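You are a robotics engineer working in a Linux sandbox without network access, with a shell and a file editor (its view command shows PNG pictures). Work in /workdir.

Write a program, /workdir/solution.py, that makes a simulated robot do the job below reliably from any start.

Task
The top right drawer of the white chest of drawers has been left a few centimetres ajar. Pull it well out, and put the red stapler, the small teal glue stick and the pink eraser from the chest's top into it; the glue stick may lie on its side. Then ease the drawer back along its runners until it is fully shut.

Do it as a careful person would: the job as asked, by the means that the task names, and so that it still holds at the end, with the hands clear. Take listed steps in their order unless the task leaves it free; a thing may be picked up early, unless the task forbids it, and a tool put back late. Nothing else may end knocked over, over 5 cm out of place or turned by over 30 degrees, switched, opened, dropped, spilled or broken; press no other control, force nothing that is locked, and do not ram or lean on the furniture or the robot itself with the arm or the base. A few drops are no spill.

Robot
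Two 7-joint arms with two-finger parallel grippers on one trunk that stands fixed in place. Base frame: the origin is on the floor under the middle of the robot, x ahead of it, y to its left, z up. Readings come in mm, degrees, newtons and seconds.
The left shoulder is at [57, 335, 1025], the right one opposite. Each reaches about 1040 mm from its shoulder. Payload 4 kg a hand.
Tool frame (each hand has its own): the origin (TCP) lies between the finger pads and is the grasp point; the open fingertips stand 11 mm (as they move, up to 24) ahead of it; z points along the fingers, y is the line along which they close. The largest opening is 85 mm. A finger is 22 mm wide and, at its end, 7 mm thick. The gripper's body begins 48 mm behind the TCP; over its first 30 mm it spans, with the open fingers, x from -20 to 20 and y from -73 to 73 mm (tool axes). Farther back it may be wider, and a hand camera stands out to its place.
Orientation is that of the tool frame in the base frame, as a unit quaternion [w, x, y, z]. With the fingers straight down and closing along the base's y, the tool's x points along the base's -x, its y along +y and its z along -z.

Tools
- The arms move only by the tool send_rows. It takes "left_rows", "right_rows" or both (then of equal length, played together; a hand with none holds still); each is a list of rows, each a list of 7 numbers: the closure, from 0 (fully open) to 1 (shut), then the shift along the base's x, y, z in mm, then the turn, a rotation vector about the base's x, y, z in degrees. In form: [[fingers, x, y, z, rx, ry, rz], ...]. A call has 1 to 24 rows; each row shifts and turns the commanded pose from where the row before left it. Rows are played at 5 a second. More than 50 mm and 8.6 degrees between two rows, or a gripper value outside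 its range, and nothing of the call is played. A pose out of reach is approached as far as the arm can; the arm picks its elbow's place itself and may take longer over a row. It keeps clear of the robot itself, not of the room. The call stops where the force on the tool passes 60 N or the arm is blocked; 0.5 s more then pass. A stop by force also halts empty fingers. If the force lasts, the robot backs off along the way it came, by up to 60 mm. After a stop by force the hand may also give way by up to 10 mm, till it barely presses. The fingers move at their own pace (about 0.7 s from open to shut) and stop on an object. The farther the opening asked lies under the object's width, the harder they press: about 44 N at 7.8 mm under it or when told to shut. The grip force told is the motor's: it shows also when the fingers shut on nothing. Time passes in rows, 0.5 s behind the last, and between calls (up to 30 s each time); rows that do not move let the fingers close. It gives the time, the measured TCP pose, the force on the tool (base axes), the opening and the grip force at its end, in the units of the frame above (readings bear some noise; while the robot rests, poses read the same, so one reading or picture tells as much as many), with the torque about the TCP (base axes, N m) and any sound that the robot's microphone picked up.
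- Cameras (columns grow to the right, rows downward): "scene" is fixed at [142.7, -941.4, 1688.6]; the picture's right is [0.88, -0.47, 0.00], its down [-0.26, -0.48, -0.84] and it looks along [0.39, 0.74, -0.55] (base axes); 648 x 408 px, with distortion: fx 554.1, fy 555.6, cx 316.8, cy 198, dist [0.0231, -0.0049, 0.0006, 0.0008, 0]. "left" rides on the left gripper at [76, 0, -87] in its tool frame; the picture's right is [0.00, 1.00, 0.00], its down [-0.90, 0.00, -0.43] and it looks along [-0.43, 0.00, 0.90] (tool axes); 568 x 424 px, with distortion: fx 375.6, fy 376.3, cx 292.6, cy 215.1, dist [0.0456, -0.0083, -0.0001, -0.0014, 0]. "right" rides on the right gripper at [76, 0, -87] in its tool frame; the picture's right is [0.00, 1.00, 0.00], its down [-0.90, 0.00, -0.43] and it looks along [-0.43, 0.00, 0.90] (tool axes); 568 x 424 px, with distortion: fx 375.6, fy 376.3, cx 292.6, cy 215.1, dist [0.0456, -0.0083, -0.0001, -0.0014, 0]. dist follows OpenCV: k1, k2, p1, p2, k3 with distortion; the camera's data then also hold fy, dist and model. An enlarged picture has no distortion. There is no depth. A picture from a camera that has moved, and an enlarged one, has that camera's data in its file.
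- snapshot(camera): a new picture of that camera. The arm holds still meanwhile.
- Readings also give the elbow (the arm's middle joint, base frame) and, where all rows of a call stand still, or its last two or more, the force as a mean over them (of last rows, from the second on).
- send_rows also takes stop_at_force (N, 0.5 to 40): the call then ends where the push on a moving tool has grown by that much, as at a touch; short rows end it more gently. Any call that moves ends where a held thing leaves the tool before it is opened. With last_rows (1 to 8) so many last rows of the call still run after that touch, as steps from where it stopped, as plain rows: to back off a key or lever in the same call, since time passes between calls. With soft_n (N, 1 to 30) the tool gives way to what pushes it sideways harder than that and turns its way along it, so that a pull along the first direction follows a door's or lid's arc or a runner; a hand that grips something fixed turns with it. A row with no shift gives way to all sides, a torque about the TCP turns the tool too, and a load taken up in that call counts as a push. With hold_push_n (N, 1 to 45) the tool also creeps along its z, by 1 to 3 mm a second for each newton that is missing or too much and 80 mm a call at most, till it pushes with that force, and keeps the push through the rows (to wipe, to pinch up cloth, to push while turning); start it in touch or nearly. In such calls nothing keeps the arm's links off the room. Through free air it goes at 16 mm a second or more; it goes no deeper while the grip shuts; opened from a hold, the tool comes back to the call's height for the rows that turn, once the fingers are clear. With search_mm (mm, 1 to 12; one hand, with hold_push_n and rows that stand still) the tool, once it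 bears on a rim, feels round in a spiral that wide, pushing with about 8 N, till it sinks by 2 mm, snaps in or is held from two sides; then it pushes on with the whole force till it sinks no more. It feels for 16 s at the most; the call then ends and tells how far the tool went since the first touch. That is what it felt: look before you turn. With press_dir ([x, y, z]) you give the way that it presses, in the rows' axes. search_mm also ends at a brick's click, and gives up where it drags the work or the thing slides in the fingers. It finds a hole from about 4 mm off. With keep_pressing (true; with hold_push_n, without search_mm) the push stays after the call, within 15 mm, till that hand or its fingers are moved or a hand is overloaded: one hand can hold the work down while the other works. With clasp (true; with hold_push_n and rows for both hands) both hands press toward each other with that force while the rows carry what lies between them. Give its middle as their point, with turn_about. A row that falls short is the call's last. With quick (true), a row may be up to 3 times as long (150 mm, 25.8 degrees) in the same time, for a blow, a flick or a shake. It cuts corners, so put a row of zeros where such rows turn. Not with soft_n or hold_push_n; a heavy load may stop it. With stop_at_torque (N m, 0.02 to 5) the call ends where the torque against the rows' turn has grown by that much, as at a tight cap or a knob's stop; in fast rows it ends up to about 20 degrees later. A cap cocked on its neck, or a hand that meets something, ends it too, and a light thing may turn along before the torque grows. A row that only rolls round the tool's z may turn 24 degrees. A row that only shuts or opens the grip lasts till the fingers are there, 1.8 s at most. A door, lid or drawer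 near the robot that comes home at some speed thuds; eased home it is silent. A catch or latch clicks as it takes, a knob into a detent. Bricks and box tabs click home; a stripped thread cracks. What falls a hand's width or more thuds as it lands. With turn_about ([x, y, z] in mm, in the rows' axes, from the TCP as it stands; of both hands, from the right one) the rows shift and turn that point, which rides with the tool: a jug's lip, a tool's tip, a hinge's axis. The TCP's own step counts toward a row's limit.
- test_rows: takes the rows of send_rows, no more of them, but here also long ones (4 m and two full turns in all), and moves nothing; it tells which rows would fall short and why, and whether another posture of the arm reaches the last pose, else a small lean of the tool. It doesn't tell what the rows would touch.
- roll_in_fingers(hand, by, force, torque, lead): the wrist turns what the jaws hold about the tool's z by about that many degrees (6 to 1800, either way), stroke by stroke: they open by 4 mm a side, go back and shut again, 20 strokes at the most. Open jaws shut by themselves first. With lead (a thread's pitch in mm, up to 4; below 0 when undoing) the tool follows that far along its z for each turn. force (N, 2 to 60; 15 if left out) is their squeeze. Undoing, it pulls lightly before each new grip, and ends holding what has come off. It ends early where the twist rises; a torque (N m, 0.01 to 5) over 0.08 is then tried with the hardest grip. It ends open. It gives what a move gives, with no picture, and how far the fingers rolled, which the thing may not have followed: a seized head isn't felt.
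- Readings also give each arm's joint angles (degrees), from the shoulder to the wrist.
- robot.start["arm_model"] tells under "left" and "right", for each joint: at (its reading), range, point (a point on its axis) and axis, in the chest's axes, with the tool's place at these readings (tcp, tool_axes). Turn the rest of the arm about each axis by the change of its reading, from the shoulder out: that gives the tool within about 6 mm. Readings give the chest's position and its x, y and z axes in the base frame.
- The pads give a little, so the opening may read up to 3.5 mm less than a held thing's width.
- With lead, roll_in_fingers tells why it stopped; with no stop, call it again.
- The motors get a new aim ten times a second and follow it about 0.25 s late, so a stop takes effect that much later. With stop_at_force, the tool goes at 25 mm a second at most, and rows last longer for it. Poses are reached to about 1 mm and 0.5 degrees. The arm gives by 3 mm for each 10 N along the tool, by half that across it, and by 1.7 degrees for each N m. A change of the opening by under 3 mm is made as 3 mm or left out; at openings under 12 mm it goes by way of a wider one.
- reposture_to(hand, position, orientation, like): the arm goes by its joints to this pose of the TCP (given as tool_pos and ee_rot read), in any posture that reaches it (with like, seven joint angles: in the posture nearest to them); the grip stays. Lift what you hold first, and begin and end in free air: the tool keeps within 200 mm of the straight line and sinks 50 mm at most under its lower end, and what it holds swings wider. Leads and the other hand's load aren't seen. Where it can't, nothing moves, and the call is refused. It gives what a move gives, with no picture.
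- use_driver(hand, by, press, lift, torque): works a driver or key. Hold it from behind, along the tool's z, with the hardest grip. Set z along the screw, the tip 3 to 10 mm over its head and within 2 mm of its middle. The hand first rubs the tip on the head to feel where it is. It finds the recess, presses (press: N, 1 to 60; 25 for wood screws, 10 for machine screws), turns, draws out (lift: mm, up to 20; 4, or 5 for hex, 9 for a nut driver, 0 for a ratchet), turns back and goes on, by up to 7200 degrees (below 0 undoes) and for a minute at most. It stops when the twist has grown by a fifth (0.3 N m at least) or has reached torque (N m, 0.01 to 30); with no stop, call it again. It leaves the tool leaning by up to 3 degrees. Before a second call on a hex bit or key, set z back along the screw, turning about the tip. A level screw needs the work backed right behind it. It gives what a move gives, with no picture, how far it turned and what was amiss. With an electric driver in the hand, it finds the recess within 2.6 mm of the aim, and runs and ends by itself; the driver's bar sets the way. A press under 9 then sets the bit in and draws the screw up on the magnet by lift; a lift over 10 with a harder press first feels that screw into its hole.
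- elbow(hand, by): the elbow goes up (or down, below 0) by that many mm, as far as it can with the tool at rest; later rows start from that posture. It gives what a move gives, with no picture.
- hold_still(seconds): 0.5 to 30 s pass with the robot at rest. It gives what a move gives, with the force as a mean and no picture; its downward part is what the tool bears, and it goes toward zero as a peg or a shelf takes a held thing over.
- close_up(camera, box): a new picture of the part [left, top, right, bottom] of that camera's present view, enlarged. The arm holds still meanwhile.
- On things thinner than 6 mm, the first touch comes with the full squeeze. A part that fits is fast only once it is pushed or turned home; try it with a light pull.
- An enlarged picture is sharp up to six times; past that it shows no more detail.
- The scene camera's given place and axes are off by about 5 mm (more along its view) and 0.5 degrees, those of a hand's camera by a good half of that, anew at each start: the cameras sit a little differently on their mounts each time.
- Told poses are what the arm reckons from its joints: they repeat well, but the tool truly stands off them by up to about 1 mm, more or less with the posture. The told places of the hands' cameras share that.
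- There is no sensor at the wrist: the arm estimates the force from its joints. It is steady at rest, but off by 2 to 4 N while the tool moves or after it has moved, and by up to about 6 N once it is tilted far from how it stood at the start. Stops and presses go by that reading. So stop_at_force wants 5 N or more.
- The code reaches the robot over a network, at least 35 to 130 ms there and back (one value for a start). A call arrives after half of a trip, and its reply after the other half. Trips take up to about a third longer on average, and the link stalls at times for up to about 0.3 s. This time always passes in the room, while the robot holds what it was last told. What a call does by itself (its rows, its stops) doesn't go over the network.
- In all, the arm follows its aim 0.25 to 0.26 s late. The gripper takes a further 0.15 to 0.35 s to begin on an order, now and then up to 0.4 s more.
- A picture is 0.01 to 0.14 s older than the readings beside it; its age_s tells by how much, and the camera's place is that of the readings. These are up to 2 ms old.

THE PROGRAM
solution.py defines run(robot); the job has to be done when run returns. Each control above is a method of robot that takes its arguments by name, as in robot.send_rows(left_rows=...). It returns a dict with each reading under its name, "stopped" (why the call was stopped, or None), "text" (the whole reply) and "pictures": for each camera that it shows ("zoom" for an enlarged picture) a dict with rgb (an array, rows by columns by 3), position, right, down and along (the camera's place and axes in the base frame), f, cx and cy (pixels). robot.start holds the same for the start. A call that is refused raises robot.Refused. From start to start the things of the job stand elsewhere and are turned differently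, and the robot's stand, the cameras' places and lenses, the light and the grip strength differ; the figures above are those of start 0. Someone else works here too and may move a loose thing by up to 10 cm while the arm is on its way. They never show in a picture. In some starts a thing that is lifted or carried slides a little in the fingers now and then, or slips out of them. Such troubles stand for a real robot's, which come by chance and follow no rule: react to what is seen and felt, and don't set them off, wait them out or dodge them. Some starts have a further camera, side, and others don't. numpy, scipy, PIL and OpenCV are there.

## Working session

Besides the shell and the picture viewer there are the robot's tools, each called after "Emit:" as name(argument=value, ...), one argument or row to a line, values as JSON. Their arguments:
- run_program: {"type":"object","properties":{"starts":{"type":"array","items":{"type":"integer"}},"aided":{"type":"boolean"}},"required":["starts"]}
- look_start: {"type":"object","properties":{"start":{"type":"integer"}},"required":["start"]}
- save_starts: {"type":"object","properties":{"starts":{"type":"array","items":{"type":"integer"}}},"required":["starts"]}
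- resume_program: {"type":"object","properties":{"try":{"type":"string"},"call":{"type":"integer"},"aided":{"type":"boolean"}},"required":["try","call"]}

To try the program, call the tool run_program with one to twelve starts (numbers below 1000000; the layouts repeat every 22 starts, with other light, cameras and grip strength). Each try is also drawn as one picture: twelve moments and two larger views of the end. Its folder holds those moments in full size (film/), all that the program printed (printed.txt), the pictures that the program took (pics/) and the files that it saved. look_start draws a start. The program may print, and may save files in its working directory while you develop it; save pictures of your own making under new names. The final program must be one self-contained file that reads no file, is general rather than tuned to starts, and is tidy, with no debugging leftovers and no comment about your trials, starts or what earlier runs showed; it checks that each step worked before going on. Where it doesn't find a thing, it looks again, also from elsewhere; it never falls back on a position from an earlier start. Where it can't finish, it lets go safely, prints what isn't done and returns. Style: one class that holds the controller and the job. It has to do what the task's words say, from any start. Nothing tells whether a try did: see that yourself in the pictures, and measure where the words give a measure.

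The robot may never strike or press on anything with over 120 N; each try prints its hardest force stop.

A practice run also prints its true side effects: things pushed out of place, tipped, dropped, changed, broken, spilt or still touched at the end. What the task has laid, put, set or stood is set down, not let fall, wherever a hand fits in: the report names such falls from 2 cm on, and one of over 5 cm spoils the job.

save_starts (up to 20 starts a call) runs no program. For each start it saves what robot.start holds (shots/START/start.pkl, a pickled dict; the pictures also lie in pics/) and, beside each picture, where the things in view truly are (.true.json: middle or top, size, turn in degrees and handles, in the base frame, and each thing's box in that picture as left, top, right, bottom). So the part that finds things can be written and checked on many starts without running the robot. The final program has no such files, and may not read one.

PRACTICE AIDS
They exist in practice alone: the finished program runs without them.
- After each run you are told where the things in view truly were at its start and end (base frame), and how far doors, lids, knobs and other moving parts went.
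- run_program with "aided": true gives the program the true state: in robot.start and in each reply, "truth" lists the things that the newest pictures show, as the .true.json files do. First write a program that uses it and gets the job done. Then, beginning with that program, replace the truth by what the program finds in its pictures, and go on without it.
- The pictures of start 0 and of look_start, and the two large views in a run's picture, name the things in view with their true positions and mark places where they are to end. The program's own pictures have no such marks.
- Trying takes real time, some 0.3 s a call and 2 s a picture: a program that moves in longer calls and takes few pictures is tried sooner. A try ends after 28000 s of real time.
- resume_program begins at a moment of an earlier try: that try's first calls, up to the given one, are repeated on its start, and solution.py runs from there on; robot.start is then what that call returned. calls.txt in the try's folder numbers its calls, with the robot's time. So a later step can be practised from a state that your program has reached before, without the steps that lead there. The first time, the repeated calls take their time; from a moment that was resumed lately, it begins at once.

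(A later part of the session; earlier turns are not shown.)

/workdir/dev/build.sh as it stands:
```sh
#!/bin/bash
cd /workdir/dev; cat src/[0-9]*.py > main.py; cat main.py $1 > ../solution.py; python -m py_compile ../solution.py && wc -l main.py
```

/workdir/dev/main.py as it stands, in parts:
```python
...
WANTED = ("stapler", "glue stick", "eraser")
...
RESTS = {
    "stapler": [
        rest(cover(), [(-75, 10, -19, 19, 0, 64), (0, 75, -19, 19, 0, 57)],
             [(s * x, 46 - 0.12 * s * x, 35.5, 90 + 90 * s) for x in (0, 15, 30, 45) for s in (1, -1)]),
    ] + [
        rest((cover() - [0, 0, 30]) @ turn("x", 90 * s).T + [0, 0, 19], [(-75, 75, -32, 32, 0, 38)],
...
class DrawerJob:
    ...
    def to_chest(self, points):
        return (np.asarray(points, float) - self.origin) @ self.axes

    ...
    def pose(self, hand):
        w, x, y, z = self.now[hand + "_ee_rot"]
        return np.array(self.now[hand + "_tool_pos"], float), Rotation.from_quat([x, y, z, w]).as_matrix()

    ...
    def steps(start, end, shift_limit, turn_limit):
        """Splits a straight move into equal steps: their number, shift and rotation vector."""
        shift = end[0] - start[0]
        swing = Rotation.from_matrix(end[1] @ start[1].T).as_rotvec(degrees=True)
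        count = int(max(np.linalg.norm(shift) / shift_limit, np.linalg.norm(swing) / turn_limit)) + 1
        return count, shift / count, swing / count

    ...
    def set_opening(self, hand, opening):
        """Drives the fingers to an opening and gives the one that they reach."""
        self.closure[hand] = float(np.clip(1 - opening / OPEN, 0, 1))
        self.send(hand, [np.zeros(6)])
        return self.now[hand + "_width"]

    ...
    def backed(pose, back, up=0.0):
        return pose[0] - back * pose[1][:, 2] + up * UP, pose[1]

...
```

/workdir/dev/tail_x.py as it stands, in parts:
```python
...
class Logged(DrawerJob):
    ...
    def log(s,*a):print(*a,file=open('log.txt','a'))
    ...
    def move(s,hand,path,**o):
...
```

```bash
cd /workdir/dev && cat src/5things.py
```

```text
    # ---- Finding the things ----

    def outline(self, view, thing):
        """The pixels of the corners of a thing's coloured part, or None if it is not ahead of the camera."""
        pixels, ahead = self.project(view, thing.position + thing.rest.paint @ turn("z", thing.yaw).T)
        return cv2.convexHull(pixels.astype(np.float32))[:, 0] if ahead.all() else None

    def coverage(self, view, thing):
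        """How many pixels within a thing's outline have its colour, and how many the robot leaves free."""
        hull = self.outline(view, thing)
        if hull is None:
            return 0.0, 0.0
        size = view.free.shape[::-1]
        (x0, y0), (x1, y1) = np.clip([hull.min(axis=0) - 1, hull.max(axis=0) + 2], 0, size).astype(int)
        if x0 == x1 or y0 == y1:
            return 0.0, 0.0
        fine = np.zeros((4 * (y1 - y0), 4 * (x1 - x0)), np.uint8)
        cv2.fillConvexPoly(fine, (4 * (hull - (x0, y0)) + 2).astype(np.int32), 255)
        inside = cv2.resize(fine, None, fx=0.25, fy=0.25, interpolation=cv2.INTER_AREA) * view.free[y0:y1, x0:x1] / 255
        return np.sum(inside * view.masks[COLOURS[thing.name]][y0:y1, x0:x1]), inside.sum()

    def evidence(self, views, thing):
        """How well the views bear out a thing's pose. In any one of them it may be hidden."""
        coloured, free = np.array([self.coverage(view, thing) for view in views]).T
        return thing.rest.odds * np.sum(np.maximum(coloured - thing.rest.fill * free, -0.2 * thing.rest.fill * free))

    def shows(self, view, thing, share):
        """Whether that share of a thing's outline is in a view, and is well filled with its colour."""
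        coloured, free = self.coverage(view, thing)
        return (coloured > 1.3 * thing.rest.fill * free + 10
                and free > share * cv2.contourArea(self.outline(view, thing)))

    def supported(self, position):
        """Whether a place is on the top or, on the drawer's level, in the open part of the drawer."""
        u, v, _ = self.to_chest(position)
        if position[2] == TOP:
            return LEFT - 10 < u < RIGHT + 10 and FRONT - 10 < v < BACK + 10
        return abs(u) < INSIDE and FACE + 28 - self.drawn < v < FRONT + 60

    def candidates(self, view, name):
        """Rough poses of a thing, from the patches of its colour that have about its size."""
        mask = view.masks[COLOURS[name]] * view.free
        joined = cv2.morphologyEx(mask, cv2.MORPH_CLOSE, np.ones((7, 7)))
        _, _, stats, centres = cv2.connectedComponentsWithStats(joined)
        patches = [(area, centre) for area, centre in zip(stats[1:, cv2.CC_STAT_AREA], centres[1:]) if area > 40]
        for (area, centre), way, level in itertools.product(patches, RESTS[name], (TOP, FLOOR)):
            middle = (way.paint.min(axis=0) + way.paint.max(axis=0)) / 2
            point = self.unproject(view, centre, level + middle[2])
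            if self.supported(np.r_[point[:2], level]) and self.unhidden(view, point[None])[0]:
                poses = [Record(name=name, rest=way, yaw=yaw,
                                position=np.r_[(point - turn("z", yaw) @ middle)[:2], level])
                         for yaw in range(0, 1 if way.circular else 360, 20)]
                if 0.15 * area < self.coverage(view, poses[0])[1] / 2.5 < 3 * area:
                    yield from sorted(poses, key=lambda thing: -self.evidence([view], thing))[:4]

    def refine(self, views, thing):
        """The pose near that of a thing which the views bear out best."""
        def posed(change):
            return Record(name=thing.name, rest=thing.rest, yaw=thing.yaw + change[2] * (not thing.rest.circular),
                          position=thing.position + [change[0], change[1], 0])

        options = {"initial_simplex": np.r_[[[-2, -2, -2]], 5 * np.eye(3)], "xatol": 0.3, "fatol": np.inf}
        return posed(minimize(lambda change: -self.evidence(views, posed(change)), np.zeros(3),
                              method="Nelder-Mead", options=options).x)

    def locate(self, views, name):
        """A thing's pose from these views, or None if none of them shows enough of it."""
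        rough, kinds = [thing for view in views for thing in self.candidates(view, name)], {}
        for thing in sorted(rough, key=lambda thing: -self.evidence(views, thing)):
            kinds.setdefault((id(thing.rest), thing.position[2], thing.yaw // 90), thing)
        poses = [self.refine(views, thing) for thing in list(kinds.values())[:8]]
        poses = [thing for thing in poses if self.supported(thing.position) and self.evidence(views, thing) > 0
                 and any(self.shows(view, thing, 0.6) for view in views)]
        return max(poses, key=lambda thing: self.evidence(views, thing), default=None)

    def look(self, hand, points, posture=STANDBY):
        """Views from high above, with the hand's camera turned toward one point after the other."""
        views = []
        self.set_opening(hand, OPEN)
        for point in np.array(points, float):
            joints = self.facing(hand, posture * [0, 1, 1, 1, 1, 1, 1], point)
            for _ in range(3):
                position, rotation = self.forward(hand, joints)[:2]
                sight = (point - position - rotation @ CAMERA_PLACE) @ rotation @ CAMERA_AXES.T
                joints[5] = np.clip(joints[5] + np.degrees(np.arctan2(sight[1], sight[2])) + 5, 25, 85)
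            if posture is STANDBY or self.room_at(hand, joints) > 30:
                with contextlib.suppress(self.robot.Refused):
                    self.reposture(hand, joints)
                    views.append(self.photograph(hand))
        self.reposture(hand, STANDBY)
        return views

    def room_at(self, hand, joints):
        """The open hand's margin at a posture."""
        position, rotation = self.forward(hand, joints)[:2]
        spheres = self.carried(self.hand_spheres(OPEN), position[None], rotation[None])
        return self.clearance(spheres[0], self.solids(hand, self.drawn))

    def overview(self):
        """Views of the whole top and of the drawer, from both hands."""
        far, middle, drawer = self.to_base([(-450, 230, TOP), (-20, 250, TOP + 80), (0, 30 - self.drawn / 2, 800)])
        return self.look("left", [far, middle, drawer]) + self.look("right", [middle, drawer])

    def closer_views(self):
        """Views from over the top and the drawer, for what is hidden from afar."""
        points = self.to_base([(-350, 250, TOP), (80, 250, TOP), (0, 30 - self.drawn / 2, FLOOR)])
        return self.look("left", points, HOVERS[0]) + self.look("right", points[1:], HOVERS[0])

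    def survey(self, views):
        """Finds how far the drawer is out and where the things are; looks closer for those that do not show."""
        self.measure_drawer(views)
        found = {name: self.locate(views, name) for name in RESTS}
        if not all(found.values()):
            views = views + self.closer_views()
            found = {name: thing or self.locate(views, name) for name, thing in found.items()}
        for name, thing in found.items():
            if thing:
                self.things[name] = thing
                if thing.position[2] == TOP:
                    self.laid.discard(name)
            elif name in WANTED and name not in self.laid:
                self.things.pop(name, None)

    def sighted(self, grasp):
        """The thing of a grasp as the hand's camera now shows it, and how far its ends are off the plan."""
        view, before = self.photograph(grasp.hand), grasp.thing
        thing = self.refine([view], self.refine([view], before))
        if not self.shows(view, thing, 0.25):
            return None, np.inf
        swing = before.rest.paint[:, 0].max() * np.radians(thing.yaw - before.yaw)
        return thing, np.hypot(np.linalg.norm(thing.position - before.position), swing)
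```

```bash
cd /workdir/dev && cat src/6job.py; cat tail_log.py; cat mk.sh boot.txt r_fill.txt
```

```text
    # ---- The job ----

    def slide_drawer(self, ideal, goals):
        """Takes the handle, slides the drawer to one of the goals and lets go. Tells whether it came home."""
        plan = self.plan_slide(ideal, goals)
        if plan is None:
            raise RuntimeError("no arm can slide the drawer")
        hold, hand, inward, home = plan.hold, plan.hold.hand, self.axes[:, 1], False
        if self.descend(hand, plan.route, 34):
            arrived = self.move(hand, [self.handle_pose(hold, self.drawn)], pace=10, stop_at_force=14)
            if arrived and 6 < self.set_opening(hand, 0) < 17:
                shut_at = self.pose(hand)[0] @ inward + self.drawn
                for _ in range(2):
                    travel = shut_at - self.pose(hand)[0] @ inward - max(hold.goal, 22)
                    count = int(abs(travel) / 12) + 1
                    if abs(travel) > 5 and self.now[hand + "_width"] > 6:
                        self.send(hand, [[*(inward * travel / count), 0, 0, 0]] * count, soft_n=12)
                home = hold.goal == 0 and self.press_home(hand, shut_at)
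                self.drawn = max(shut_at - self.pose(hand)[0] @ inward, 0.0)
            self.set_opening(hand, 34)
            self.move(hand, [self.backed(self.pose(hand), 38)], pace=20)
        if abs(self.drawn - hold.goal) > 25:
            self.tried[hand, hold.pitch, hold.spin] += 1
        self.withdraw(hand)
        return home

    def press_home(self, hand, shut_at):
        """Eases the held drawer over the last of its way. Tells whether its catch took or it met its stop."""
        inward = self.axes[:, 1]
        for force in (20, 30, 40):
            left = shut_at - self.pose(hand)[0] @ inward
            if left > 50:
                return False
            self.send(hand, [[*(inward * 3), 0, 0, 0]] * int((max(left, 0) + force / 2 + 6) / 3), stop_at_force=force)
            if "click" in self.now["text"]:
                return True
        return shut_at - self.pose(hand)[0] @ inward < 2

    def open_drawer(self):
        goals = self.free_travel()
        for _ in range(4):
            self.slide_drawer(WELL_OUT, goals)
            self.survey(self.overview())
            if self.drawn > goals[-1] - 15:
                break
        if self.drawn < 170:
            raise RuntimeError("the drawer does not come out")

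    def shut_drawer(self):
        for _ in range(4):
            home, felt = self.slide_drawer(0, [0, 60, 120, 180]), self.drawn
            self.measure_drawer(self.overview())
            if self.drawn < 20:  # The top hides the panel's edges from here on.
                self.drawn, self.shut = min(felt, 20), home
            if self.shut:
                return
        raise RuntimeError("the drawer does not shut")

    def pick_up(self, plan):
        """Goes to a thing, looks again and grips it. Gives the way to carry it, or None."""
        grasp, hand = plan.grasp, plan.grasp.hand
        if not self.descend(hand, plan.route, grasp.opening):
            return None
        before, (thing, off) = self.pose(hand), self.sighted(grasp)
        if off > 25:
            return None
        grasp.thing = self.things[thing.name] = thing
        joints, margin = self.check_take(grasp, self.joints(hand))
        carry = self.plan_carry(grasp, joints, plan.level) if margin >= 3 else None
        if carry is None:
            return None
        if self.move(hand, [self.grasp_pose(grasp)], pace=10, slack=4, stop_at_force=12) and self.sighted(grasp)[1] < 9:
            if not thing.rest.circular and abs(grasp.skew) > 12:
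                self.set_opening(hand, 0)  # The first squeeze turns the thing square to the fingers.
                self.set_opening(hand, grasp.width + 10)
            if 0.5 * grasp.width < self.set_opening(hand, 0) < grasp.width + 6:
                return carry
            self.set_opening(hand, grasp.opening)
        self.move(hand, [before], pace=20)
        return None

    def holding(self, grasp):
        return self.now[grasp.hand + "_width"] > 0.4 * grasp.width

    def put_down(self, grasp, place, away):
        """Lowers the held thing till it bears, lets go and leaves."""
        hand = grasp.hand
        for _ in range(3):
            self.move(hand, [self.backed(place, 0, -8)], pace=3, stop_at_force=7)
            if self.pose(hand)[0][2] < place[0][2] + 4 or not self.holding(grasp):
                break
        thing = self.things[grasp.thing.name] = self.laid_at(grasp, place)
        if self.holding(grasp) and thing.position[2] == FLOOR:
            self.laid.add(thing.name)
        self.set_opening(hand, grasp.width + 20)
        self.move(hand, [away], pace=20)

    def bring(self, grasp, carry):
        """Carries the held thing to its place, or back if the way is barred. Forgets where it is if it slips out."""
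        hand, start, way = grasp.hand, self.grasp_pose(grasp), carry.path + [self.backed(carry.place, 0, 35)]
        for done, goal in enumerate(way):
            arrived = self.move(hand, [goal], pace=25)
            if not self.holding(grasp):
                del self.things[grasp.thing.name]
                return
            if not arrived:
                self.move(hand, way[:done][::-1], pace=15)
                self.put_down(grasp, start, self.backed(start, 65, 55))
                return
        self.put_down(grasp, carry.place, carry.away)

    def choose_transfer(self):
        """The plan for the first thing that can go into the drawer with ease, else the least risky plan."""
        plans, names = [], [name for name in WANTED if name in self.things and name not in self.laid]
        for name in names:
            plan = self.plan_transfer(self.things[name], FLOOR)
            if plan and plan.cost < 25:
                return plan
            plans += [(plan.cost, plan)] if plan else []
        for name in names:
            if self.things[name].position[2] == TOP and self.tried[name, TOP] < 3:
                plan = self.plan_transfer(self.things[name], TOP)
                plans += [(plan.cost + 15 * (1 + self.tried[name, TOP]), plan)] if plan else []
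        return min(plans, key=lambda option: option[0])[1] if plans else None

    def move_a_thing(self):
        """Brings one more thing into the drawer, or nearer to it. Tells whether there was one to try."""
        plan = self.choose_transfer()
        if plan is None:
            return False
        grasp, before = plan.grasp, plan.grasp.thing
        carry = self.pick_up(plan)
        if carry:
            self.bring(grasp, carry)
        self.withdraw(grasp.hand)
        self.survey(self.overview())
        after = self.things.get(before.name)
        self.tried[before.name, plan.level] += 1
        if after and np.linalg.norm(after.position - before.position) < 10:
            self.tried[before.name, grasp.hand, grasp.tilt] += 1
        return True

    def lay_eraser_flat(self):
        """Tips the eraser over if it has come to stand on edge. Tells whether there was cause to try."""
        eraser = self.things.get("eraser")
        on_edge = eraser and eraser.rest is not RESTS["eraser"][0]
        plan = self.plan_nudge(eraser) if on_edge and self.tried["nudge"] < 4 else None
        if plan is None:
            return False
        hand = plan.grasp.hand
        if self.descend(hand, plan.route, plan.grasp.opening) and self.sighted(plan.grasp)[1] < 7:
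            self.move(hand, plan.path[:2], pace=8, stop_at_force=10)
            self.move(hand, plan.path[2:], pace=20)
        self.withdraw(hand)
        self.survey(self.overview())
        self.tried.update(["nudge", ("eraser", hand, plan.grasp.tilt)])
        return True

    def fill_drawer(self):
        """Lays the things into the drawer. One that has fallen in is taken up again and set down."""
        for _ in range(20):
            if not (self.lay_eraser_flat() or self.move_a_thing()):
                return

    def let_go(self):
        """Opens any hand that is shut and takes both arms up."""
        for hand in HANDS:
            with contextlib.suppress(RuntimeError, self.robot.Refused):
                if self.closure[hand] == 1:
                    self.set_opening(hand, self.now[hand + "_width"] + 20)
                self.withdraw(hand)

    def run(self):
        try:
            self.survey(self.find_chest())
            self.open_drawer()
            self.fill_drawer()
            self.shut_drawer()
        except (RuntimeError, self.robot.Refused) as trouble:
            print("Stopped:", trouble)
            self.let_go()
        for name in WANTED:
            if name not in self.laid:
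                fell_in = name in self.things and self.things[name].position[2] == FLOOR
                print(f"Not done: the {name}", "fell into the drawer." if fell_in else "is not in the drawer.")
        print("The drawer is shut." if self.shut else "Not done: the drawer is not shut.")


def run(robot):
    DrawerJob(robot).run()

import pickle,time
np.set_printoptions(precision=0,suppress=True,linewidth=170)
class Logged(DrawerJob):
    def __init__(s,robot):
        super().__init__(robot);s.th={t['name']:t for t in robot.start.get('truth',[])};s.rec=[];s.tag='standby'
    def photograph(s,c):
        r=s.robot.snapshot(camera=c);s.th.update({t['name']:t for t in r.get('truth',[])})
        s.rec.append(dict(cam=c,tag=s.tag,pic=r['pictures'][c],truth=r.get('truth',[]),now={k:v for k,v in s.now.items() if k not in('pictures','truth')},th=dict(s.th)))
        return s.make_view(c,r['pictures'][c])
    def log(s,*a):print(*a,file=open('log.txt','a'))
    def overview(s):s.tag='survey';return super().overview()
    def closer_views(s):s.tag='survey';print('CLOSER',s.now['clock']);return super().closer_views()
    def fit_chest(s,v,g):
        r=super().fit_chest(v,g);d=s.th.get('top right craft chest drawer')
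        s.log('fit %.2f'%r,s.to_chest(d['handles'][0])[:2]+[0,s.drawn] if d else '','%.0f'%s.drawn);return r
    def survey(s,v):
        super().survey(v);o=[]
        for n,t in s.things.items():
            k=[i for i,w in enumerate(RESTS[n]) if w is t.rest][0]
            if n in s.th:
                g=s.th[n];e=np.linalg.norm(t.position[:2]-g['centre'][:2])
                if e>5 or k or (g['tilt']>10 and n!='hole punch'):print('OFF',n,k,'%.0f'%e,s.to_chest(t.position),s.to_chest(g['centre']),'tilt',g['tilt'],s.now['clock'])
            o.append('%s%s%s'%(n[:6],k or '',s.to_chest(t.position)))
        s.log('survey',s.now['clock'],s.drawn,s.th.get('top right craft chest drawer',{}).get('now'),*o)
    def sighted(s,g):
        s.tag='confirm25 '+g.thing.name;r=super().sighted(g);s.log('  sighted %.1f'%r[1])
        if r[1]>7:print('SIGHT',g.thing.name,'%.0f'%r[1],s.now['clock'])
        return r
    def plan_slide(s,i,g):
        p=super().plan_slide(i,g);s.log('slide',p and (round(p.cost,1),vars(p.hold)));return p
    def pick_up(s,p):
        g=p.grasp;s.log('pick',g.thing.name,p.level,'cost %.1f'%p.cost,g.hand,g.spot,'tilt',g.tilt,'axis',g.axis,'skew',g.skew,'t',s.now['clock']);c=super().pick_up(p);s.log('  w',s.now[g.hand+'_width'],bool(c))
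        if not c or p.level==TOP:print('PICK',g.thing.name,p.level,bool(c),s.now['clock'])
        return c
    def bring(s,g,c):
        super().bring(g,c)
        if g.thing.name not in s.things:print('LOST',g.thing.name,s.now['clock'])
    def plan_nudge(s,t):
        p=super().plan_nudge(t);print('NUDGE',s.now['clock'],p and (p.grasp.hand,p.grasp.tilt,p.grasp.skew,p.grasp.opening));return p
    def send(s,hand,rows,**o):
        ok=super().send(hand,rows,**o);r=s.now
        extra=[l for l in r['text'].split('\n') if not l.startswith(('left_','right_','chest','clock','truth')) and 'joints allow' not in l and ('heard' in l or 'reach' in l)]
        line=('   ',r['clock'],hand,s.to_chest(r[hand+'_tool_pos']),'F',np.array(r[hand+'_contact_force'])@s.axes,'w',r[hand+'_width'],o,(r['stopped'] or '')[:110],extra)
        if not ok or extra or 'soft_n' in o:s.log(*line)
        if (not ok or extra) and o.get('stop_at_force') not in(7,20):print(*line)
        return ok
    def move(s,hand,path,**o):
        if o.get('stop_at_force')==7:
            ok=super().move(hand,path,**o);d=s.pose(hand)[0][2]-path[0][0][2]-8;s.log('    touch %.1f'%d,ok)
            if abs(d)>4:print('TOUCH %.0f'%d,s.now['clock'])
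            return ok
        if not path:return True
        q=s.follow(hand,s.joints(hand),path,s.hand_spheres(30),[])[0];ok=super().move(hand,path,**o)
        e=np.linalg.norm(s.forward(hand,q)[2][3]-s.forward(hand,s.joints(hand))[2][3]);d=np.linalg.norm(s.pose(hand)[0]-path[-1][0])
        if (ok and e>30) or (d>4 and not s.now['stopped']):s.log('    elbow err %.0f tcp err %.1f'%(e,d),q,s.joints(hand))
        return ok
def run(robot):
    J=Logged(robot)
    try:J.run()
    finally:pickle.dump(J.rec,open('rec.pkl','wb'));J.log('end',J.now['clock'],J.drawn)
#!/bin/bash
cd /workdir/dev; (sed '/^def run(robot)/,$d' tail_log.py; cat boot.txt $1) > tail_x.py; ./build.sh tail_x.py
def boot(robot):
    J=Logged(robot)
    for c in('scene','left','right'):J.photograph(c)
    d=J.th['top right craft chest drawer'];n=np.array(d['axis']);n/=np.linalg.norm(n);o=np.array(d['handles'][0])-d['now']*n
    J.set_chest(o[0],o[1],np.degrees(np.arctan2(n[0],-n[1])),d['now'])
    for h in HANDS:
        J.closure[h]=1-J.now[h+'_width']/85.2;J.closure[h]=float(np.clip(J.closure[h],0,1));J.withdraw(h)
    V=J.overview();J.fit_chest(V,[(*J.origin[:2],J.yaw,J.drawn)]);J.survey(V);return J

def run(robot):
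    J=boot(robot);J.laid={n for n in WANTED[:2] if J.things[n].position[2]==FLOOR}
    try:J.fill_drawer();print([(n,t['tilt']) for n,t in J.th.items() if n in WANTED],J.laid)
    finally:pickle.dump(J.rec,open('rec.pkl','wb'))
```

```bash
cd /workdir/dev && ./build.sh tail_log.py && ls ../runs | tail -30
```

```text
1166 main.py
003_start0
004_start0
005_start15
005_start3
006_start0
007_start0
008_start1
008_start10
008_start17
008_start8
009_start7
010_start0
010_start1
010_start7
010_start9
011_start11
011_start12
011_start18
011_start2
011_start21
011_start3
011_start4
011_start5
011_start6
012_start21
013_start21
014_start21
015_start21
016_start21
017_start21
```

Emit:
run_program(
  starts=[30,32,35,36,37,38,39,41,42,23],
  aided=true,
)

```text
start 30: the program ran to its end; ended at 382 s after 181 calls; force stops 0; side effects: none; picture: runs/018_start30/film.png
truly, at the start (base frame, mm): top right craft chest drawer middle [772.0, 73.0, 768.0], slid to 60.0 (shut 0.0, open 343.0); glue stick middle [906.0, 82.0, 948.0], turned 125.0 degrees; stapler middle [914.0, -57.0, 916.0], turned 100.0 degrees; eraser middle [732.0, 241.0, 906.0], turned 78.0 degrees; hole punch lever middle [632.0, 344.0, 958.0], turned to -0.0 degrees (shut 0.0, open 16.0); hole punch middle [638.0, 352.0, 919.0], turned -40.0 degrees
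truly, at the end (base frame, mm): top right craft chest drawer middle [814.0, 116.0, 768.0], slid to 0.0 (shut 0.0, open 343.0)
truly, parts that move: top right craft chest drawer slides from 0 (shut) to 343 (open) mm: 60 at the start, 0 to 300.3 on the way, 0 at the end; hole punch lever turns from 0 (shut) to 16 (open) degrees: -0 at the start, -0 to -0 on the way, -0 at the end; stapler arm turns from 0 (shut) to 9 (open) degrees: -0 at the start, -0 to -0 on the way, -0 at the end; second right craft chest drawer slides from 0 (shut) to 343 (open) mm: 0 at the start, 0 to 0 on the way, 0 at the end; top left craft chest drawer slides from 0 (shut) to 343 (open) mm: 0 at the start, 0 to 0 on the way, 0 at the end; third right craft chest drawer slides from 0 (shut) to 343 (open) mm: 0 at the start, 0 to 0 on the way, 0 at the end
    235.6 left [ 80.  10. 976.] F [ 0.  2. -2.] w 0.0 {} stopped in row 7 (left hand): the held thing left the tool; the commanded pose is now the measured one []
LOST stapler 235.6
The drawer is shut.

start 32: the program ran to its end; ended at 321 s after 159 calls; force stops 0; side effects: none; picture: runs/018_start32/film.png
truly, at the start (base frame, mm): top right craft chest drawer middle [807.0, 109.0, 768.0], slid to 60.0 (shut 0.0, open 343.0); glue stick middle [711.0, 182.0, 948.0], turned -52.0 degrees; top right craft chest drawer inside top [848.0, 150.0, 730.0], turned -45.0 degrees; stapler middle [888.0, -38.0, 916.0], turned -90.0 degrees; eraser middle [759.0, 71.0, 906.0], turned 57.0 degrees; hole punch lever middle [635.0, 412.0, 958.0], turned to -0.0 degrees (shut 0.0, open 16.0); hole punch middle [641.0, 420.0, 919.0], turned -40.0 degrees
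truly, at the end (base frame, mm): top right craft chest drawer middle [849.0, 151.0, 768.0], slid to 0.0 (shut 0.0, open 343.0); glue stick middle [808.0, 276.0, 779.0], turned -41.0 degrees; stapler middle [972.0, 131.0, 746.0], turned -34.0 degrees; eraser middle [831.0, 188.0, 736.0], turned 15.0 degrees; hole punch lever middle [635.0, 412.0, 958.0], turned to -0.0 degrees (shut 0.0, open 16.0)
truly, parts that move: top right craft chest drawer slides from 0 (shut) to 343 (open) mm: 60 at the start, 0 to 304.4 on the way, 0 at the end; hole punch lever turns from 0 (shut) to 16 (open) degrees: -0 at the start, -0 to -0 on the way, -0 at the end; stapler arm turns from 0 (shut) to 9 (open) degrees: -0 at the start, -0 to -0 on the way, -0 at the end; second right craft chest drawer slides from 0 (shut) to 343 (open) mm: 0 at the start, 0 to 0 on the way, 0 at the end; top left craft chest drawer slides from 0 (shut) to 343 (open) mm: 0 at the start, 0 to 0 on the way, 0 at the end
TOUCH 8 181.2
TOUCH 8 182.6
TOUCH 8 183.9
The drawer is shut.

start 35: the program ran to its end; ended at 403 s after 212 calls; force stops 0; side effects: none; picture: runs/018_start35/film.png
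truly, at the start (base frame, mm): top right craft chest drawer middle [807.0, 108.0, 768.0], slid to 60.0 (shut 0.0, open 343.0); glue stick middle [867.0, 113.0, 948.0], turned 37.0 degrees; top right craft chest drawer inside top [849.0, 150.0, 730.0], turned -45.0 degrees; stapler middle [929.0, 40.0, 916.0], turned -153.0 degrees; eraser middle [711.0, 191.0, 906.0], turned 76.0 degrees; hole punch lever middle [677.0, 369.0, 958.0], turned to -0.0 degrees (shut 0.0, open 16.0); hole punch middle [684.0, 377.0, 919.0], turned -40.0 degrees
truly, at the end (base frame, mm): top right craft chest drawer middle [849.0, 151.0, 768.0], slid to 0.0 (shut 0.0, open 343.0); glue stick middle [889.0, 188.0, 779.0], turned 22.0 degrees; stapler middle [976.0, 105.0, 746.0], turned -165.0 degrees; eraser middle [835.0, 244.0, 736.0], turned 69.0 degrees
truly, parts that move: top right craft chest drawer slides from 0 (shut) to 343 (open) mm: 60 at the start, -0 to 300.8 on the way, 0 at the end; hole punch lever turns from 0 (shut) to 16 (open) degrees: -0 at the start, -0 to -0 on the way, -0 at the end; stapler arm turns from 0 (shut) to 9 (open) degrees: -0 at the start, -0 to -0 on the way, -0 at the end; second right craft chest drawer slides from 0 (shut) to 343 (open) mm: 0 at the start, 0 to 0 on the way, 0 at the end; top left craft chest drawer slides from 0 (shut) to 343 (open) mm: 0 at the start, 0 to 0 on the way, 0 at the end
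    115.5 right [ 92. -32. 977.] F [ 0. -3.  1.] w 0.0 {} stopped in row 7 (right hand): the held thing left the tool; the commanded pose is now the measured one []
LOST stapler 115.5
    260.1 left [-80. -59. 961.] F [0. 1. 1.] w 30.8 {} stopped in row 8 (left hand): the held thing left the tool; the commanded pose is now the measured one ['heard: thud']
    260.6 left [-80. -56. 960.] F [ 1. -0.  1.] w 0.0 {} stopped in row 1 (left hand): the held thing left the tool; the commanded pose is now the measured one []
The drawer is shut.

start 36: the program ran to its end; ended at 336 s after 162 calls; force stops 0; side effects: none; picture: runs/018_start36/film.png
truly, at the start (base frame, mm): top right craft chest drawer middle [701.0, 73.0, 768.0], slid to 60.0 (shut 0.0, open 343.0); glue stick middle [301.0, 404.0, 948.0], turned 5.0 degrees; stapler middle [572.0, 356.0, 916.0], turned -85.0 degrees; eraser middle [438.0, 337.0, 906.0], turned -80.0 degrees; stapler arm middle [572.0, 354.0, 941.0], turned to -0.0 degrees (shut 0.0, open 9.0); hole punch lever middle [378.0, 527.0, 958.0], turned to -0.0 degrees (shut 0.0, open 16.0); hole punch middle [385.0, 535.0, 919.0], turned -40.0 degrees; glue bottle middle [757.0, 233.0, 987.0], turned -37.0 degrees
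truly, at the end (base frame, mm): top right craft chest drawer middle [743.0, 116.0, 768.0], slid to -0.0 (shut 0.0, open 343.0); hole punch lever middle [378.0, 527.0, 958.0], turned to -0.0 degrees (shut 0.0, open 16.0)
truly, parts that move: top right craft chest drawer slides from 0 (shut) to 343 (open) mm: 60 at the start, -0 to 304.9 on the way, -0 at the end; stapler arm turns from 0 (shut) to 9 (open) degrees: -0 at the start, -0 to -0 on the way, -0 at the end; hole punch lever turns from 0 (shut) to 16 (open) degrees: -0 at the start, -0 to -0 on the way, -0 at the end; second right craft chest drawer slides from 0 (shut) to 343 (open) mm: 0 at the start, 0 to 0 on the way, 0 at the end; top left craft chest drawer slides from 0 (shut) to 343 (open) mm: 0 at the start, 0 to 0 on the way, 0 at the end; second left craft chest drawer slides from 0 (shut) to 343 (open) mm: 0 at the start, 0 to 0 on the way, 0 at the end
The drawer is shut.

start 37: the program ran to its end; ended at 314 s after 156 calls; force stops 0; side effects: none; picture: runs/018_start37/film.png
truly, at the start (base frame, mm): top right craft chest drawer middle [807.0, 38.0, 768.0], slid to 60.0 (shut 0.0, open 343.0); glue stick middle [591.0, 204.0, 948.0], turned -40.0 degrees; top right craft chest drawer inside top [848.0, 80.0, 730.0], turned -45.0 degrees; stapler middle [921.0, -31.0, 916.0], turned 158.0 degrees; eraser middle [814.0, 124.0, 906.0], turned 1.0 degrees; hole punch lever middle [557.0, 418.0, 958.0], turned to -0.0 degrees (shut 0.0, open 16.0)
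truly, at the end (base frame, mm): top right craft chest drawer middle [849.0, 80.0, 768.0], slid to 0.0 (shut 0.0, open 343.0); glue stick middle [806.0, 204.0, 779.0], turned -55.0 degrees; stapler middle [960.0, 67.0, 746.0], turned 150.0 degrees; eraser middle [795.0, 82.0, 736.0], turned -60.0 degrees; hole punch lever middle [557.0, 418.0, 958.0], turned to -0.0 degrees (shut 0.0, open 16.0)
truly, parts that move: top right craft chest drawer slides from 0 (shut) to 343 (open) mm: 60 at the start, -0 to 303 on the way, 0 at the end; hole punch lever turns from 0 (shut) to 16 (open) degrees: -0 at the start, -0 to -0 on the way, -0 at the end; stapler arm turns from 0 (shut) to 9 (open) degrees: -0 at the start, -0 to -0 on the way, -0 at the end; second right craft chest drawer slides from 0 (shut) to 343 (open) mm: 0 at the start, 0 to 0 on the way, 0 at the end; top left craft chest drawer slides from 0 (shut) to 343 (open) mm: 0 at the start, 0 to 0 on the way, 0 at the end
The drawer is shut.

start 38: the program ran to its end; ended at 325 s after 156 calls; force stops 0; side effects: none; picture: runs/018_start38/film.png
truly, at the start (base frame, mm): top right craft chest drawer middle [842.0, 73.0, 768.0], slid to 60.0 (shut 0.0, open 343.0); glue stick middle [880.0, 68.0, 948.0], turned -32.0 degrees; top right craft chest drawer inside top [884.0, 115.0, 730.0], turned -45.0 degrees; stapler middle [996.0, -27.0, 916.0], turned -24.0 degrees; eraser middle [622.0, 202.0, 906.0], turned -113.0 degrees; hole punch lever middle [695.0, 482.0, 958.0], turned to -0.0 degrees (shut 0.0, open 16.0)
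truly, at the end (base frame, mm): top right craft chest drawer middle [885.0, 115.0, 768.0], slid to 0.1 (shut 0.0, open 343.0); glue stick middle [955.0, 127.0, 779.0], turned -48.0 degrees; stapler middle [883.0, 48.0, 746.0], turned -60.0 degrees; eraser middle [905.0, 244.0, 736.0], turned -165.0 degrees
truly, parts that move: top right craft chest drawer slides from 0 (shut) to 343 (open) mm: 60 at the start, 0.1 to 304.1 on the way, 0.1 at the end; hole punch lever turns from 0 (shut) to 16 (open) degrees: -0 at the start, -0 to -0 on the way, -0 at the end; stapler arm turns from 0 (shut) to 9 (open) degrees: -0 at the start, -0 to -0 on the way, -0 at the end; second right craft chest drawer slides from 0 (shut) to 343 (open) mm: 0 at the start, 0 to 0 on the way, 0 at the end; top left craft chest drawer slides from 0 (shut) to 343 (open) mm: 0 at the start, 0 to 0 on the way, 0 at the end; second left craft chest drawer slides from 0 (shut) to 343 (open) mm: 0 at the start, 0 to 0 on the way, 0 at the end; third right craft chest drawer slides from 0 (shut) to 343 (open) mm: 0 at the start, 0 to 0 on the way, 0 at the end
The drawer is shut.

start 39: the program ran to its end; ended at 331 s after 155 calls; force stops 0; side effects: none; picture: runs/018_start39/film.png
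truly, at the start (base frame, mm): top right craft chest drawer middle [807.0, 38.0, 768.0], slid to 60.0 (shut 0.0, open 343.0); glue stick middle [948.0, 344.0, 948.0], turned 101.0 degrees; top right craft chest drawer inside top [849.0, 79.0, 730.0], turned -45.0 degrees; stapler middle [968.0, -36.0, 916.0], turned -150.0 degrees; eraser middle [673.0, 139.0, 906.0], turned -14.0 degrees; hole punch lever middle [651.0, 438.0, 958.0], turned to -0.0 degrees (shut 0.0, open 16.0); hole punch middle [658.0, 445.0, 919.0], turned -40.0 degrees; top left craft chest drawer middle [504.0, 425.0, 768.0], slid to 0.0 (shut 0.0, open 343.0); glue bottle middle [863.0, 198.0, 987.0], turned -37.0 degrees
truly, at the end (base frame, mm): top right craft chest drawer middle [849.0, 80.0, 768.0], slid to 0.0 (shut 0.0, open 343.0); glue stick middle [891.0, 118.0, 779.0], turned 71.0 degrees; stapler middle [961.0, 29.0, 746.0], turned -179.0 degrees; eraser middle [834.0, 175.0, 736.0], turned -30.0 degrees
truly, parts that move: top right craft chest drawer slides from 0 (shut) to 343 (open) mm: 60 at the start, -0 to 301.8 on the way, 0 at the end; hole punch lever turns from 0 (shut) to 16 (open) degrees: -0 at the start, -0 to -0 on the way, -0 at the end; top left craft chest drawer slides from 0 (shut) to 343 (open) mm: 0 at the start, 0 to 0 on the way, 0 at the end; stapler arm turns from 0 (shut) to 9 (open) degrees: -0 at the start, -0 to -0 on the way, -0 at the end; second right craft chest drawer slides from 0 (shut) to 343 (open) mm: 0 at the start, 0 to 0 on the way, 0 at the end
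The drawer is shut.

start 41: the program ran to its end; ended at 325 s after 158 calls; force stops 0; side effects: none; picture: runs/018_start41/film.png
truly, at the start (base frame, mm): top right craft chest drawer middle [772.0, 73.0, 768.0], slid to 60.0 (shut 0.0, open 343.0); glue stick middle [610.0, 301.0, 948.0], turned 64.0 degrees; top right craft chest drawer inside top [813.0, 115.0, 730.0], turned -45.0 degrees; stapler middle [873.0, 349.0, 916.0], turned -16.0 degrees; eraser middle [583.0, 202.0, 906.0], turned -58.0 degrees
truly, at the end (base frame, mm): top right craft chest drawer middle [814.0, 116.0, 768.0], slid to 0.0 (shut 0.0, open 343.0); glue stick middle [738.0, 208.0, 779.0], turned 49.0 degrees; stapler middle [857.0, 168.0, 746.0], turned -30.0 degrees; eraser middle [816.0, 61.0, 736.0], turned -59.0 degrees
truly, parts that move: top right craft chest drawer slides from 0 (shut) to 343 (open) mm: 60 at the start, -0 to 305.4 on the way, 0 at the end; hole punch lever turns from 0 (shut) to 16 (open) degrees: -0 at the start, -0 to -0 on the way, -0 at the end; second right craft chest drawer slides from 0 (shut) to 343 (open) mm: 0 at the start, 0 to 0 on the way, 0 at the end; stapler arm turns from 0 (shut) to 9 (open) degrees: -0 at the start, -0 to -0 on the way, -0 at the end; top left craft chest drawer slides from 0 (shut) to 343 (open) mm: 0 at the start, 0 to 0 on the way, 0 at the end; second left craft chest drawer slides from 0 (shut) to 343 (open) mm: 0 at the start, 0 to 0 on the way, 0 at the end
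The drawer is shut.

start 42: the program ran to its end; ended at 317 s after 157 calls; force stops 0; side effects: none; picture: runs/018_start42/film.png
truly, at the start (base frame, mm): top right craft chest drawer middle [772.0, 144.0, 768.0], slid to 60.0 (shut 0.0, open 343.0); glue stick middle [662.0, 421.0, 948.0], turned 118.0 degrees; stapler middle [678.0, 182.0, 916.0], turned 62.0 degrees; eraser middle [476.0, 428.0, 906.0], turned -59.0 degrees; hole punch lever middle [489.0, 557.0, 958.0], turned to -0.0 degrees (shut 0.0, open 16.0); stapler arm middle [679.0, 183.0, 941.0], turned to -0.0 degrees (shut 0.0, open 9.0); hole punch middle [496.0, 565.0, 919.0], turned -40.0 degrees
truly, at the end (base frame, mm): top right craft chest drawer middle [814.0, 186.0, 768.0], slid to 0.0 (shut 0.0, open 343.0); glue stick middle [886.0, 196.0, 779.0], turned 102.0 degrees; stapler middle [799.0, 282.0, 746.0], turned 15.0 degrees; eraser middle [789.0, 160.0, 736.0], turned -90.0 degrees; hole punch lever middle [489.0, 557.0, 958.0], turned to -0.0 degrees (shut 0.0, open 16.0)
truly, parts that move: top right craft chest drawer slides from 0 (shut) to 343 (open) mm: 60 at the start, 0 to 305.1 on the way, 0 at the end; hole punch lever turns from 0 (shut) to 16 (open) degrees: -0 at the start, -0 to -0 on the way, -0 at the end; stapler arm turns from 0 (shut) to 9 (open) degrees: -0 at the start, -0 to -0 on the way, -0 at the end; second right craft chest drawer slides from 0 (shut) to 343 (open) mm: 0 at the start, 0 to 0 on the way, 0 at the end; top left craft chest drawer slides from 0 (shut) to 343 (open) mm: 0 at the start, 0 to 0 on the way, 0 at the end; second left craft chest drawer slides from 0 (shut) to 343 (open) mm: 0 at the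 start, 0 to 0 on the way, 0 at the end
The drawer is shut.

start 23: the program ran to its end; ended at 357 s after 156 calls; force stops 0; side effects: none; picture: runs/018_start23/film.png
truly, at the start (base frame, mm): top right craft chest drawer middle [547.0, -244.0, 768.0], slid to 60.0 (shut 0.0, open 343.0); glue stick middle [761.0, -83.0, 948.0], turned -58.0 degrees; stapler middle [629.0, -413.0, 916.0], turned 98.0 degrees; eraser middle [479.0, -376.0, 906.0], turned -84.0 degrees; hole punch lever middle [640.0, -25.0, 958.0], turned to -0.0 degrees (shut 0.0, open 16.0); hole punch middle [650.0, -24.0, 919.0], turned -85.0 degrees; glue bottle middle [700.0, -170.0, 987.0], turned -82.0 degrees; stapler arm middle [629.0, -412.0, 941.0], turned to -0.0 degrees (shut 0.0, open 9.0); art brush middle [745.0, -388.0, 1026.0], turned -72.0 degrees; art brush middle [755.0, -382.0, 1026.0], turned -40.0 degrees; art brush middle [753.0, -355.0, 1024.0], turned 5.0 degrees; art brush middle [760.0, -365.0, 1026.0], turned 8.0 degrees; tall glass middle [738.0, -369.0, 975.0], turned -90.0 degrees
truly, at the end (base frame, mm): top right craft chest drawer middle [607.0, -244.0, 768.0], slid to 0.0 (shut 0.0, open 343.0); glue stick middle [617.0, -324.0, 779.0], turned -88.0 degrees; stapler middle [624.0, -177.0, 746.0], turned -60.0 degrees; eraser middle [554.0, -246.0, 736.0], turned -120.0 degrees; art brush middle [745.0, -388.0, 1026.0], turned -72.0 degrees; art brush middle [755.0, -382.0, 1026.0], turned -40.0 degrees; art brush middle [753.0, -355.0, 1024.0], turned 5.0 degrees
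truly, parts that move: top right craft chest drawer slides from 0 (shut) to 343 (open) mm: 60 at the start, -0 to 241.5 on the way, 0 at the end; hole punch lever turns from 0 (shut) to 16 (open) degrees: -0 at the start, -0 to -0 on the way, -0 at the end; stapler arm turns from 0 (shut) to 9 (open) degrees: -0 at the start, -0 to -0 on the way, -0 at the end; second right craft chest drawer slides from 0 (shut) to 343 (open) mm: 0 at the start, 0 to 0 on the way, 0 at the end; top left craft chest drawer slides from 0 (shut) to 343 (open) mm: 0 at the start, 0 to 0 on the way, 0 at the end
The drawer is shut.
```

```bash
cd /workdir/runs && cut -c1-220 018_start32/log.txt; echo; cut -c1-220 018_start35/log.txt
```

```text
fit 0.63 [ 1. -1.] 61
fit 0.67 [-1. -0.] 60
survey 40.4 60.0 60.0 staple[161.  80. 900.] glue s[-120.  110.  900.] eraser[ -7.  67. 900.] hole p[-338.  230.  900.] glue b[-74. 280. 900.] brushe[124. 316. 900.]
slide (np.float64(2.8), {'hand': 'right', 'goal': 305, 'u': 30, 'pitch': 35, 'spin': 90, 'lean': 0})
    67.5 right [  30. -307.  790.] F [2. 3. 1.] w 11.2 {'soft_n': 12}  []
survey 96.9 304.5 304.3 staple[161.  80. 900.] glue s[-120.  110.  900.] eraser[ -7.  66. 900.] hole p[-338.  230.  900.] glue b[-74. 280. 900.] brushe[125. 317. 900.]
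pick stapler 730.0 cost 24.4 left [-45.   0.  51.] tilt 54 axis 0 skew 32 t 96.9
  sighted 2.6
  sighted 1.0
  w 34.9 True
    126.9 left [ 41. -59. 784.] F [-2.  1.  2.] w 34.9 {'stop_at_force': 7} stopped in row 14 (left hand): the force on the tool changed by as much as was asked; the commanded pose now l []
    touch 2.3 False
survey 158.3 304.5 304.3 staple[101. -47. 730.] glue s[-121.  110.  900.] eraser[ -7.  66. 900.] hole p[-338.  230.  900.] glue b[-74. 280. 900.] brushe[123. 315. 900.]
pick glue stick 730.0 cost 1.3 left [ 0  0 74] tilt 12 axis 0 skew 345 t 158.3
  sighted 0.6
  sighted 0.3
  w 24.8 True
    181.2 left [-120.  -59.  812.] F [ 0. -1.  2.] w 24.5 {'stop_at_force': 7} stopped in row 12 (left hand): the force on the tool changed by as much as was asked; the commanded pose now l []
    touch 7.9 False
    182.6 left [-119.  -59.  812.] F [ 1. -1.  2.] w 24.5 {'stop_at_force': 7} stopped in row 4 (left hand): the force on the tool changed by as much as was asked; the commanded pose now li []
    touch 7.9 False
    183.9 left [-119.  -59.  812.] F [ 1. -2.  2.] w 24.5 {'stop_at_force': 7} stopped in row 4 (left hand): the force on the tool changed by as much as was asked; the commanded pose now li []
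    touch 7.9 False
survey 211.0 304.5 304.3 staple[101. -46. 730.] glue s[-117.  -58.  730.] eraser[ -7.  67. 900.] hole p[-338.  230.  900.] glue b[-74. 280. 900.] brushe[125. 317. 900.]
pick eraser 730.0 cost 2.5 right [ 0.  0. 27.] tilt 36 axis 0 skew 0 t 211.0
  sighted 0.8
  sighted 0.6
  w 18.0 True
    235.9 right [ -40. -106.  760.] F [-1. -2.  2.] w 18.0 {'stop_at_force': 7} stopped in row 14 (right hand): the force on the tool changed by as much as was asked; the commanded pose now  []
    touch 2.2 False
survey 265.0 306.0 304.3 staple[101. -47. 730.] glue s[-117.  -59.  730.] eraser[ -39. -106.  730.] hole p[-338.  230.  900.] glue b[-74. 280. 900.] brushe[124. 315. 900.]
slide (np.float64(7.4), {'hand': 'right', 'goal': 0, 'u': 30, 'pitch': 35, 'spin': 90, 'lean': 0})
    elbow err 52 tcp err 0.6 [-37.  35. -38. 130. -92.   6.  54.] [-45.  40. -51. 130. -63.  -3.  26.]
    290.0 right [ 30. -25. 791.] F [-1. -5.  3.] w 11.2 {'soft_n': 12}  []
    292.9 right [ 30.  -3. 791.] F [-1. -0.  1.] w 11.2 {'stop_at_force': 20} stopped in row 11 (right hand): the force on the tool changed by as much as was asked; the commanded pose now  ['heard: click']
end 321.1 1.590895322413644

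fit 0.57 [-0. -1.] 60
fit 0.63 [-1.  1.] 60
survey 42.4 60.0 60.0 staple[133. 163. 900.] glue s[ 39. 172. 900.] eraser[-126.  118.  900.] hole p[-277.  231.  900.] glue b[-74. 281. 900.] brushe[125. 317. 900.]
slide (np.float64(2.9), {'hand': 'right', 'goal': 305, 'u': 30, 'pitch': 35, 'spin': 90, 'lean': 0})
    69.4 right [  30. -303.  790.] F [-0. 11.  2.] w 11.2 {'soft_n': 12}  []
    elbow err 4 tcp err 5.9 [-36.  43. -44. 129. -10.  -7. -28.] [-37.  43. -44. 130. -10.  -7. -28.]
survey 97.1 301.5 300.8 staple[134. 163. 900.] glue s[ 40. 172. 900.] eraser[-126.  117.  900.] hole p[-278.  231.  900.] glue b[-74. 280. 900.] brushe[125. 317. 900.]
pick stapler 730.0 cost 6.6 right [45.  0. 41.] tilt 45 axis 180 skew 0 t 97.1
  sighted 0.9
  sighted 0.7
  w 34.8 True
    115.5 right [ 92. -32. 977.] F [ 0. -3.  1.] w 0.0 {} stopped in row 7 (right hand): the held thing left the tool; the commanded pose is now the measured one []
survey 140.6 300.0 300.8 glue s[ 39. 173. 900.] eraser[-126.  118.  900.] hole p[-278.  231.  900.] glue b[-74. 281. 900.] brushe[125. 317. 900.] staple[120.  56. 900.]
pick stapler 730.0 cost 1.8 right [ 0.  0. 46.] tilt 36 axis 180 skew 0 t 140.6
  sighted 0.4
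  sighted 1.5
  w 35.2 True
    163.6 right [120. -58. 776.] F [ 1. -2.  1.] w 35.2 {'stop_at_force': 7} stopped in row 15 (right hand): the force on the tool changed by as much as was asked; the commanded pose now  []
    touch 0.1 False
survey 189.4 301.5 300.8 glue s[ 39. 173. 900.] eraser[-126.  118.  900.] hole p[-277.  231.  900.] glue b[-73. 280. 900.] brushe[125. 317. 900.] staple[121. -57. 730.]
pick glue stick 730.0 cost 2.0 left [ 0  0 74] tilt 45 axis 0 skew 345 t 189.4
  sighted 1.5
  sighted 1.6
  w 24.0 True
    212.9 left [  1. -59. 805.] F [-0.  1.  2.] w 24.0 {'stop_at_force': 7} stopped in row 15 (left hand): the force on the tool changed by as much as was asked; the commanded pose now l []
    touch 0.7 False
survey 240.3 301.5 300.8 glue s[  3. -60. 730.] eraser[-126.  118.  900.] hole p[-277.  231.  900.] glue b[-74. 280. 900.] brushe[125. 318. 900.] staple[121. -57. 730.]
pick eraser 730.0 cost 3.1 left [ 0.  0. 26.] tilt 12 axis 270 skew 0 t 240.3
  sighted 1.1
  sighted 0.5
  w 41.6 True
    260.1 left [-80. -59. 961.] F [0. 1. 1.] w 30.8 {} stopped in row 8 (left hand): the held thing left the tool; the commanded pose is now the measured one ['heard: thud']
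    260.6 left [-80. -56. 960.] F [ 1. -0.  1.] w 0.0 {} stopped in row 1 (left hand): the held thing left the tool; the commanded pose is now the measured one []
    273.1 left [-121.   89.  926.] F [-1.  2.  3.] w 0.0 {'stop_at_force': 7} stopped in row 6 (left hand): the force on the tool changed by as much as was asked; the commanded pose now li []
    touch 0.4 False
survey 298.4 300.0 300.8 glue s[  3. -60. 730.] eraser[-57. -47. 730.] hole p[-277.  231.  900.] glue b[-74. 280. 900.] brushe[125. 318. 900.] staple[121. -57. 730.]
pick eraser 730.0 cost 3.0 left [ 0.  0. 26.] tilt 24 axis 270 skew -8 t 298.4
  sighted 2.1
  sighted 0.5
  w 44.0 True
    321.7 left [-79. -58. 756.] F [-0.  2.  2.] w 44.0 {'stop_at_force': 7} stopped in row 15 (left hand): the force on the tool changed by as much as was asked; the commanded pose now l []
    touch -0.0 False
survey 347.8 301.5 300.8 glue s[  2. -60. 730.] eraser[-76. -58. 730.] hole p[-277.  230.  900.] glue b[-74. 280. 900.] brushe[125. 317. 900.] staple[121. -57. 730.]
slide (np.float64(7.4), {'hand': 'right', 'goal': 0, 'u': 30, 'pitch': 35, 'spin': 90, 'lean': 0})
    elbow err 38 tcp err 1.0 [-39.  36. -43. 129. -89.   3.  51.] [-44.  40. -51. 130. -63.  -4.  26.]
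    371.6 right [ 30. -29. 791.] F [ -3. -13.   4.] w 11.2 {'soft_n': 12}  []
    372.3 right [ 31. -22. 790.] F [ -3. -14.   6.] w 11.2 {'soft_n': 12}  []
    375.0 right [ 30.  -2. 791.] F [-2. -4.  3.] w 11.2 {'stop_at_force': 20} stopped in row 10 (right hand): the force on the tool changed by as much as was asked; the commanded pose now  ['heard: click']
end 402.6 0.5567982346503868
```

```bash
cd /workdir/dev && python - <<'E'
import re
p='src/6job.py';s=open(p).read()
s=s.replace('''        return self.now[grasp.hand + "_width"] > 0.4 * grasp.width
''','''        slipped = "left the tool" in (self.now["stopped"] or "")
        return not slipped and self.now[grasp.hand + "_width"] > 0.4 * grasp.width
''')
open(p,'w').write(s)
E
cat > r_slip.txt <<'E'

class Slippy(Logged):
    NAMES=NAMES_
    def __init__(s,robot):
        super().__init__(robot);s.rng=np.random.default_rng(int(robot.start['pictures']['scene']['rgb'].sum()));s.todo=set(s.NAMES)
    def bring(s,g,c):
        if g.thing.name not in s.todo:return super().bring(g,c)
        s.todo.discard(g.thing.name);h=g.hand
        way=[s.pose(h)]+c.path+[s.backed(c.place,0,35)]
        L=np.cumsum([0]+[np.linalg.norm(b[0]-a[0]) for a,b in zip(way,way[1:])]);d=s.rng.uniform(20,L[-2]+20)
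        k=int(np.searchsorted(L,d));f=(d-L[k-1])/(L[k]-L[k-1]);a,b=way[k-1],way[k]
        sw=Rotation.from_matrix(b[1]@a[1].T).as_rotvec()
        s.move(h,way[1:k],pace=25)
        mid=(a[0]+f*(b[0]-a[0]),cv2.Rodrigues(sw*f)[0]@a[1])
        n,sh,sw=s.steps(s.pose(h),mid,25,6.25);op=1-min(g.width+14,85)/85
        rows=[[1.0,*sh,*sw]]*n;rows=rows[:-2]+[[op,*sh,*sw]]*min(n,2)+[[op,0,0,0,0,0,0]]*3
        s.now=s.robot.send_rows(**{h+'_rows':[list(map(float,r)) for r in rows[-24:]]})
        s.set_opening(h,g.width+14);s.set_opening(h,0)
        print('RELEASED',g.thing.name,s.to_chest(s.pose(h)[0]),s.now['clock'],s.now[h+'_width'])
        del s.things[g.thing.name];s.watch=g.thing.name
    def survey(s,v):
        super().survey(v);n=getattr(s,'watch',None);s.watch=None
        if n:
            g=s.th[n];t=s.things.get(n);print('  landed',s.to_chest(g['centre']),'tilt',g['tilt'],'seen',t and (s.to_chest(t.position),[i for i,w in enumerate(RESTS[n]) if w is t.rest]))
    def shut_drawer(s):
        print('BEFORE SHUT',[(n,s.to_chest(s.th[n]['centre']),s.th[n]['tilt']) for n in WANTED]);super().shut_drawer()
def run(robot):
    J=Slippy(robot)
    try:J.run()
    finally:pickle.dump(J.rec,open('rec.pkl','wb'));J.log('end',J.now['clock'],J.drawn)
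E
cat > mkslip.sh <<'E'
#!/bin/bash
cd /workdir/dev; (sed '/^def run(robot)/,$d' tail_log.py; sed "s/NAMES_/$1/" r_slip.txt) > tail_x.py; ./build.sh tail_x.py
E
chmod +x mkslip.sh; ./mkslip.sh '("glue stick",)'
```

```text
1167 main.py
```

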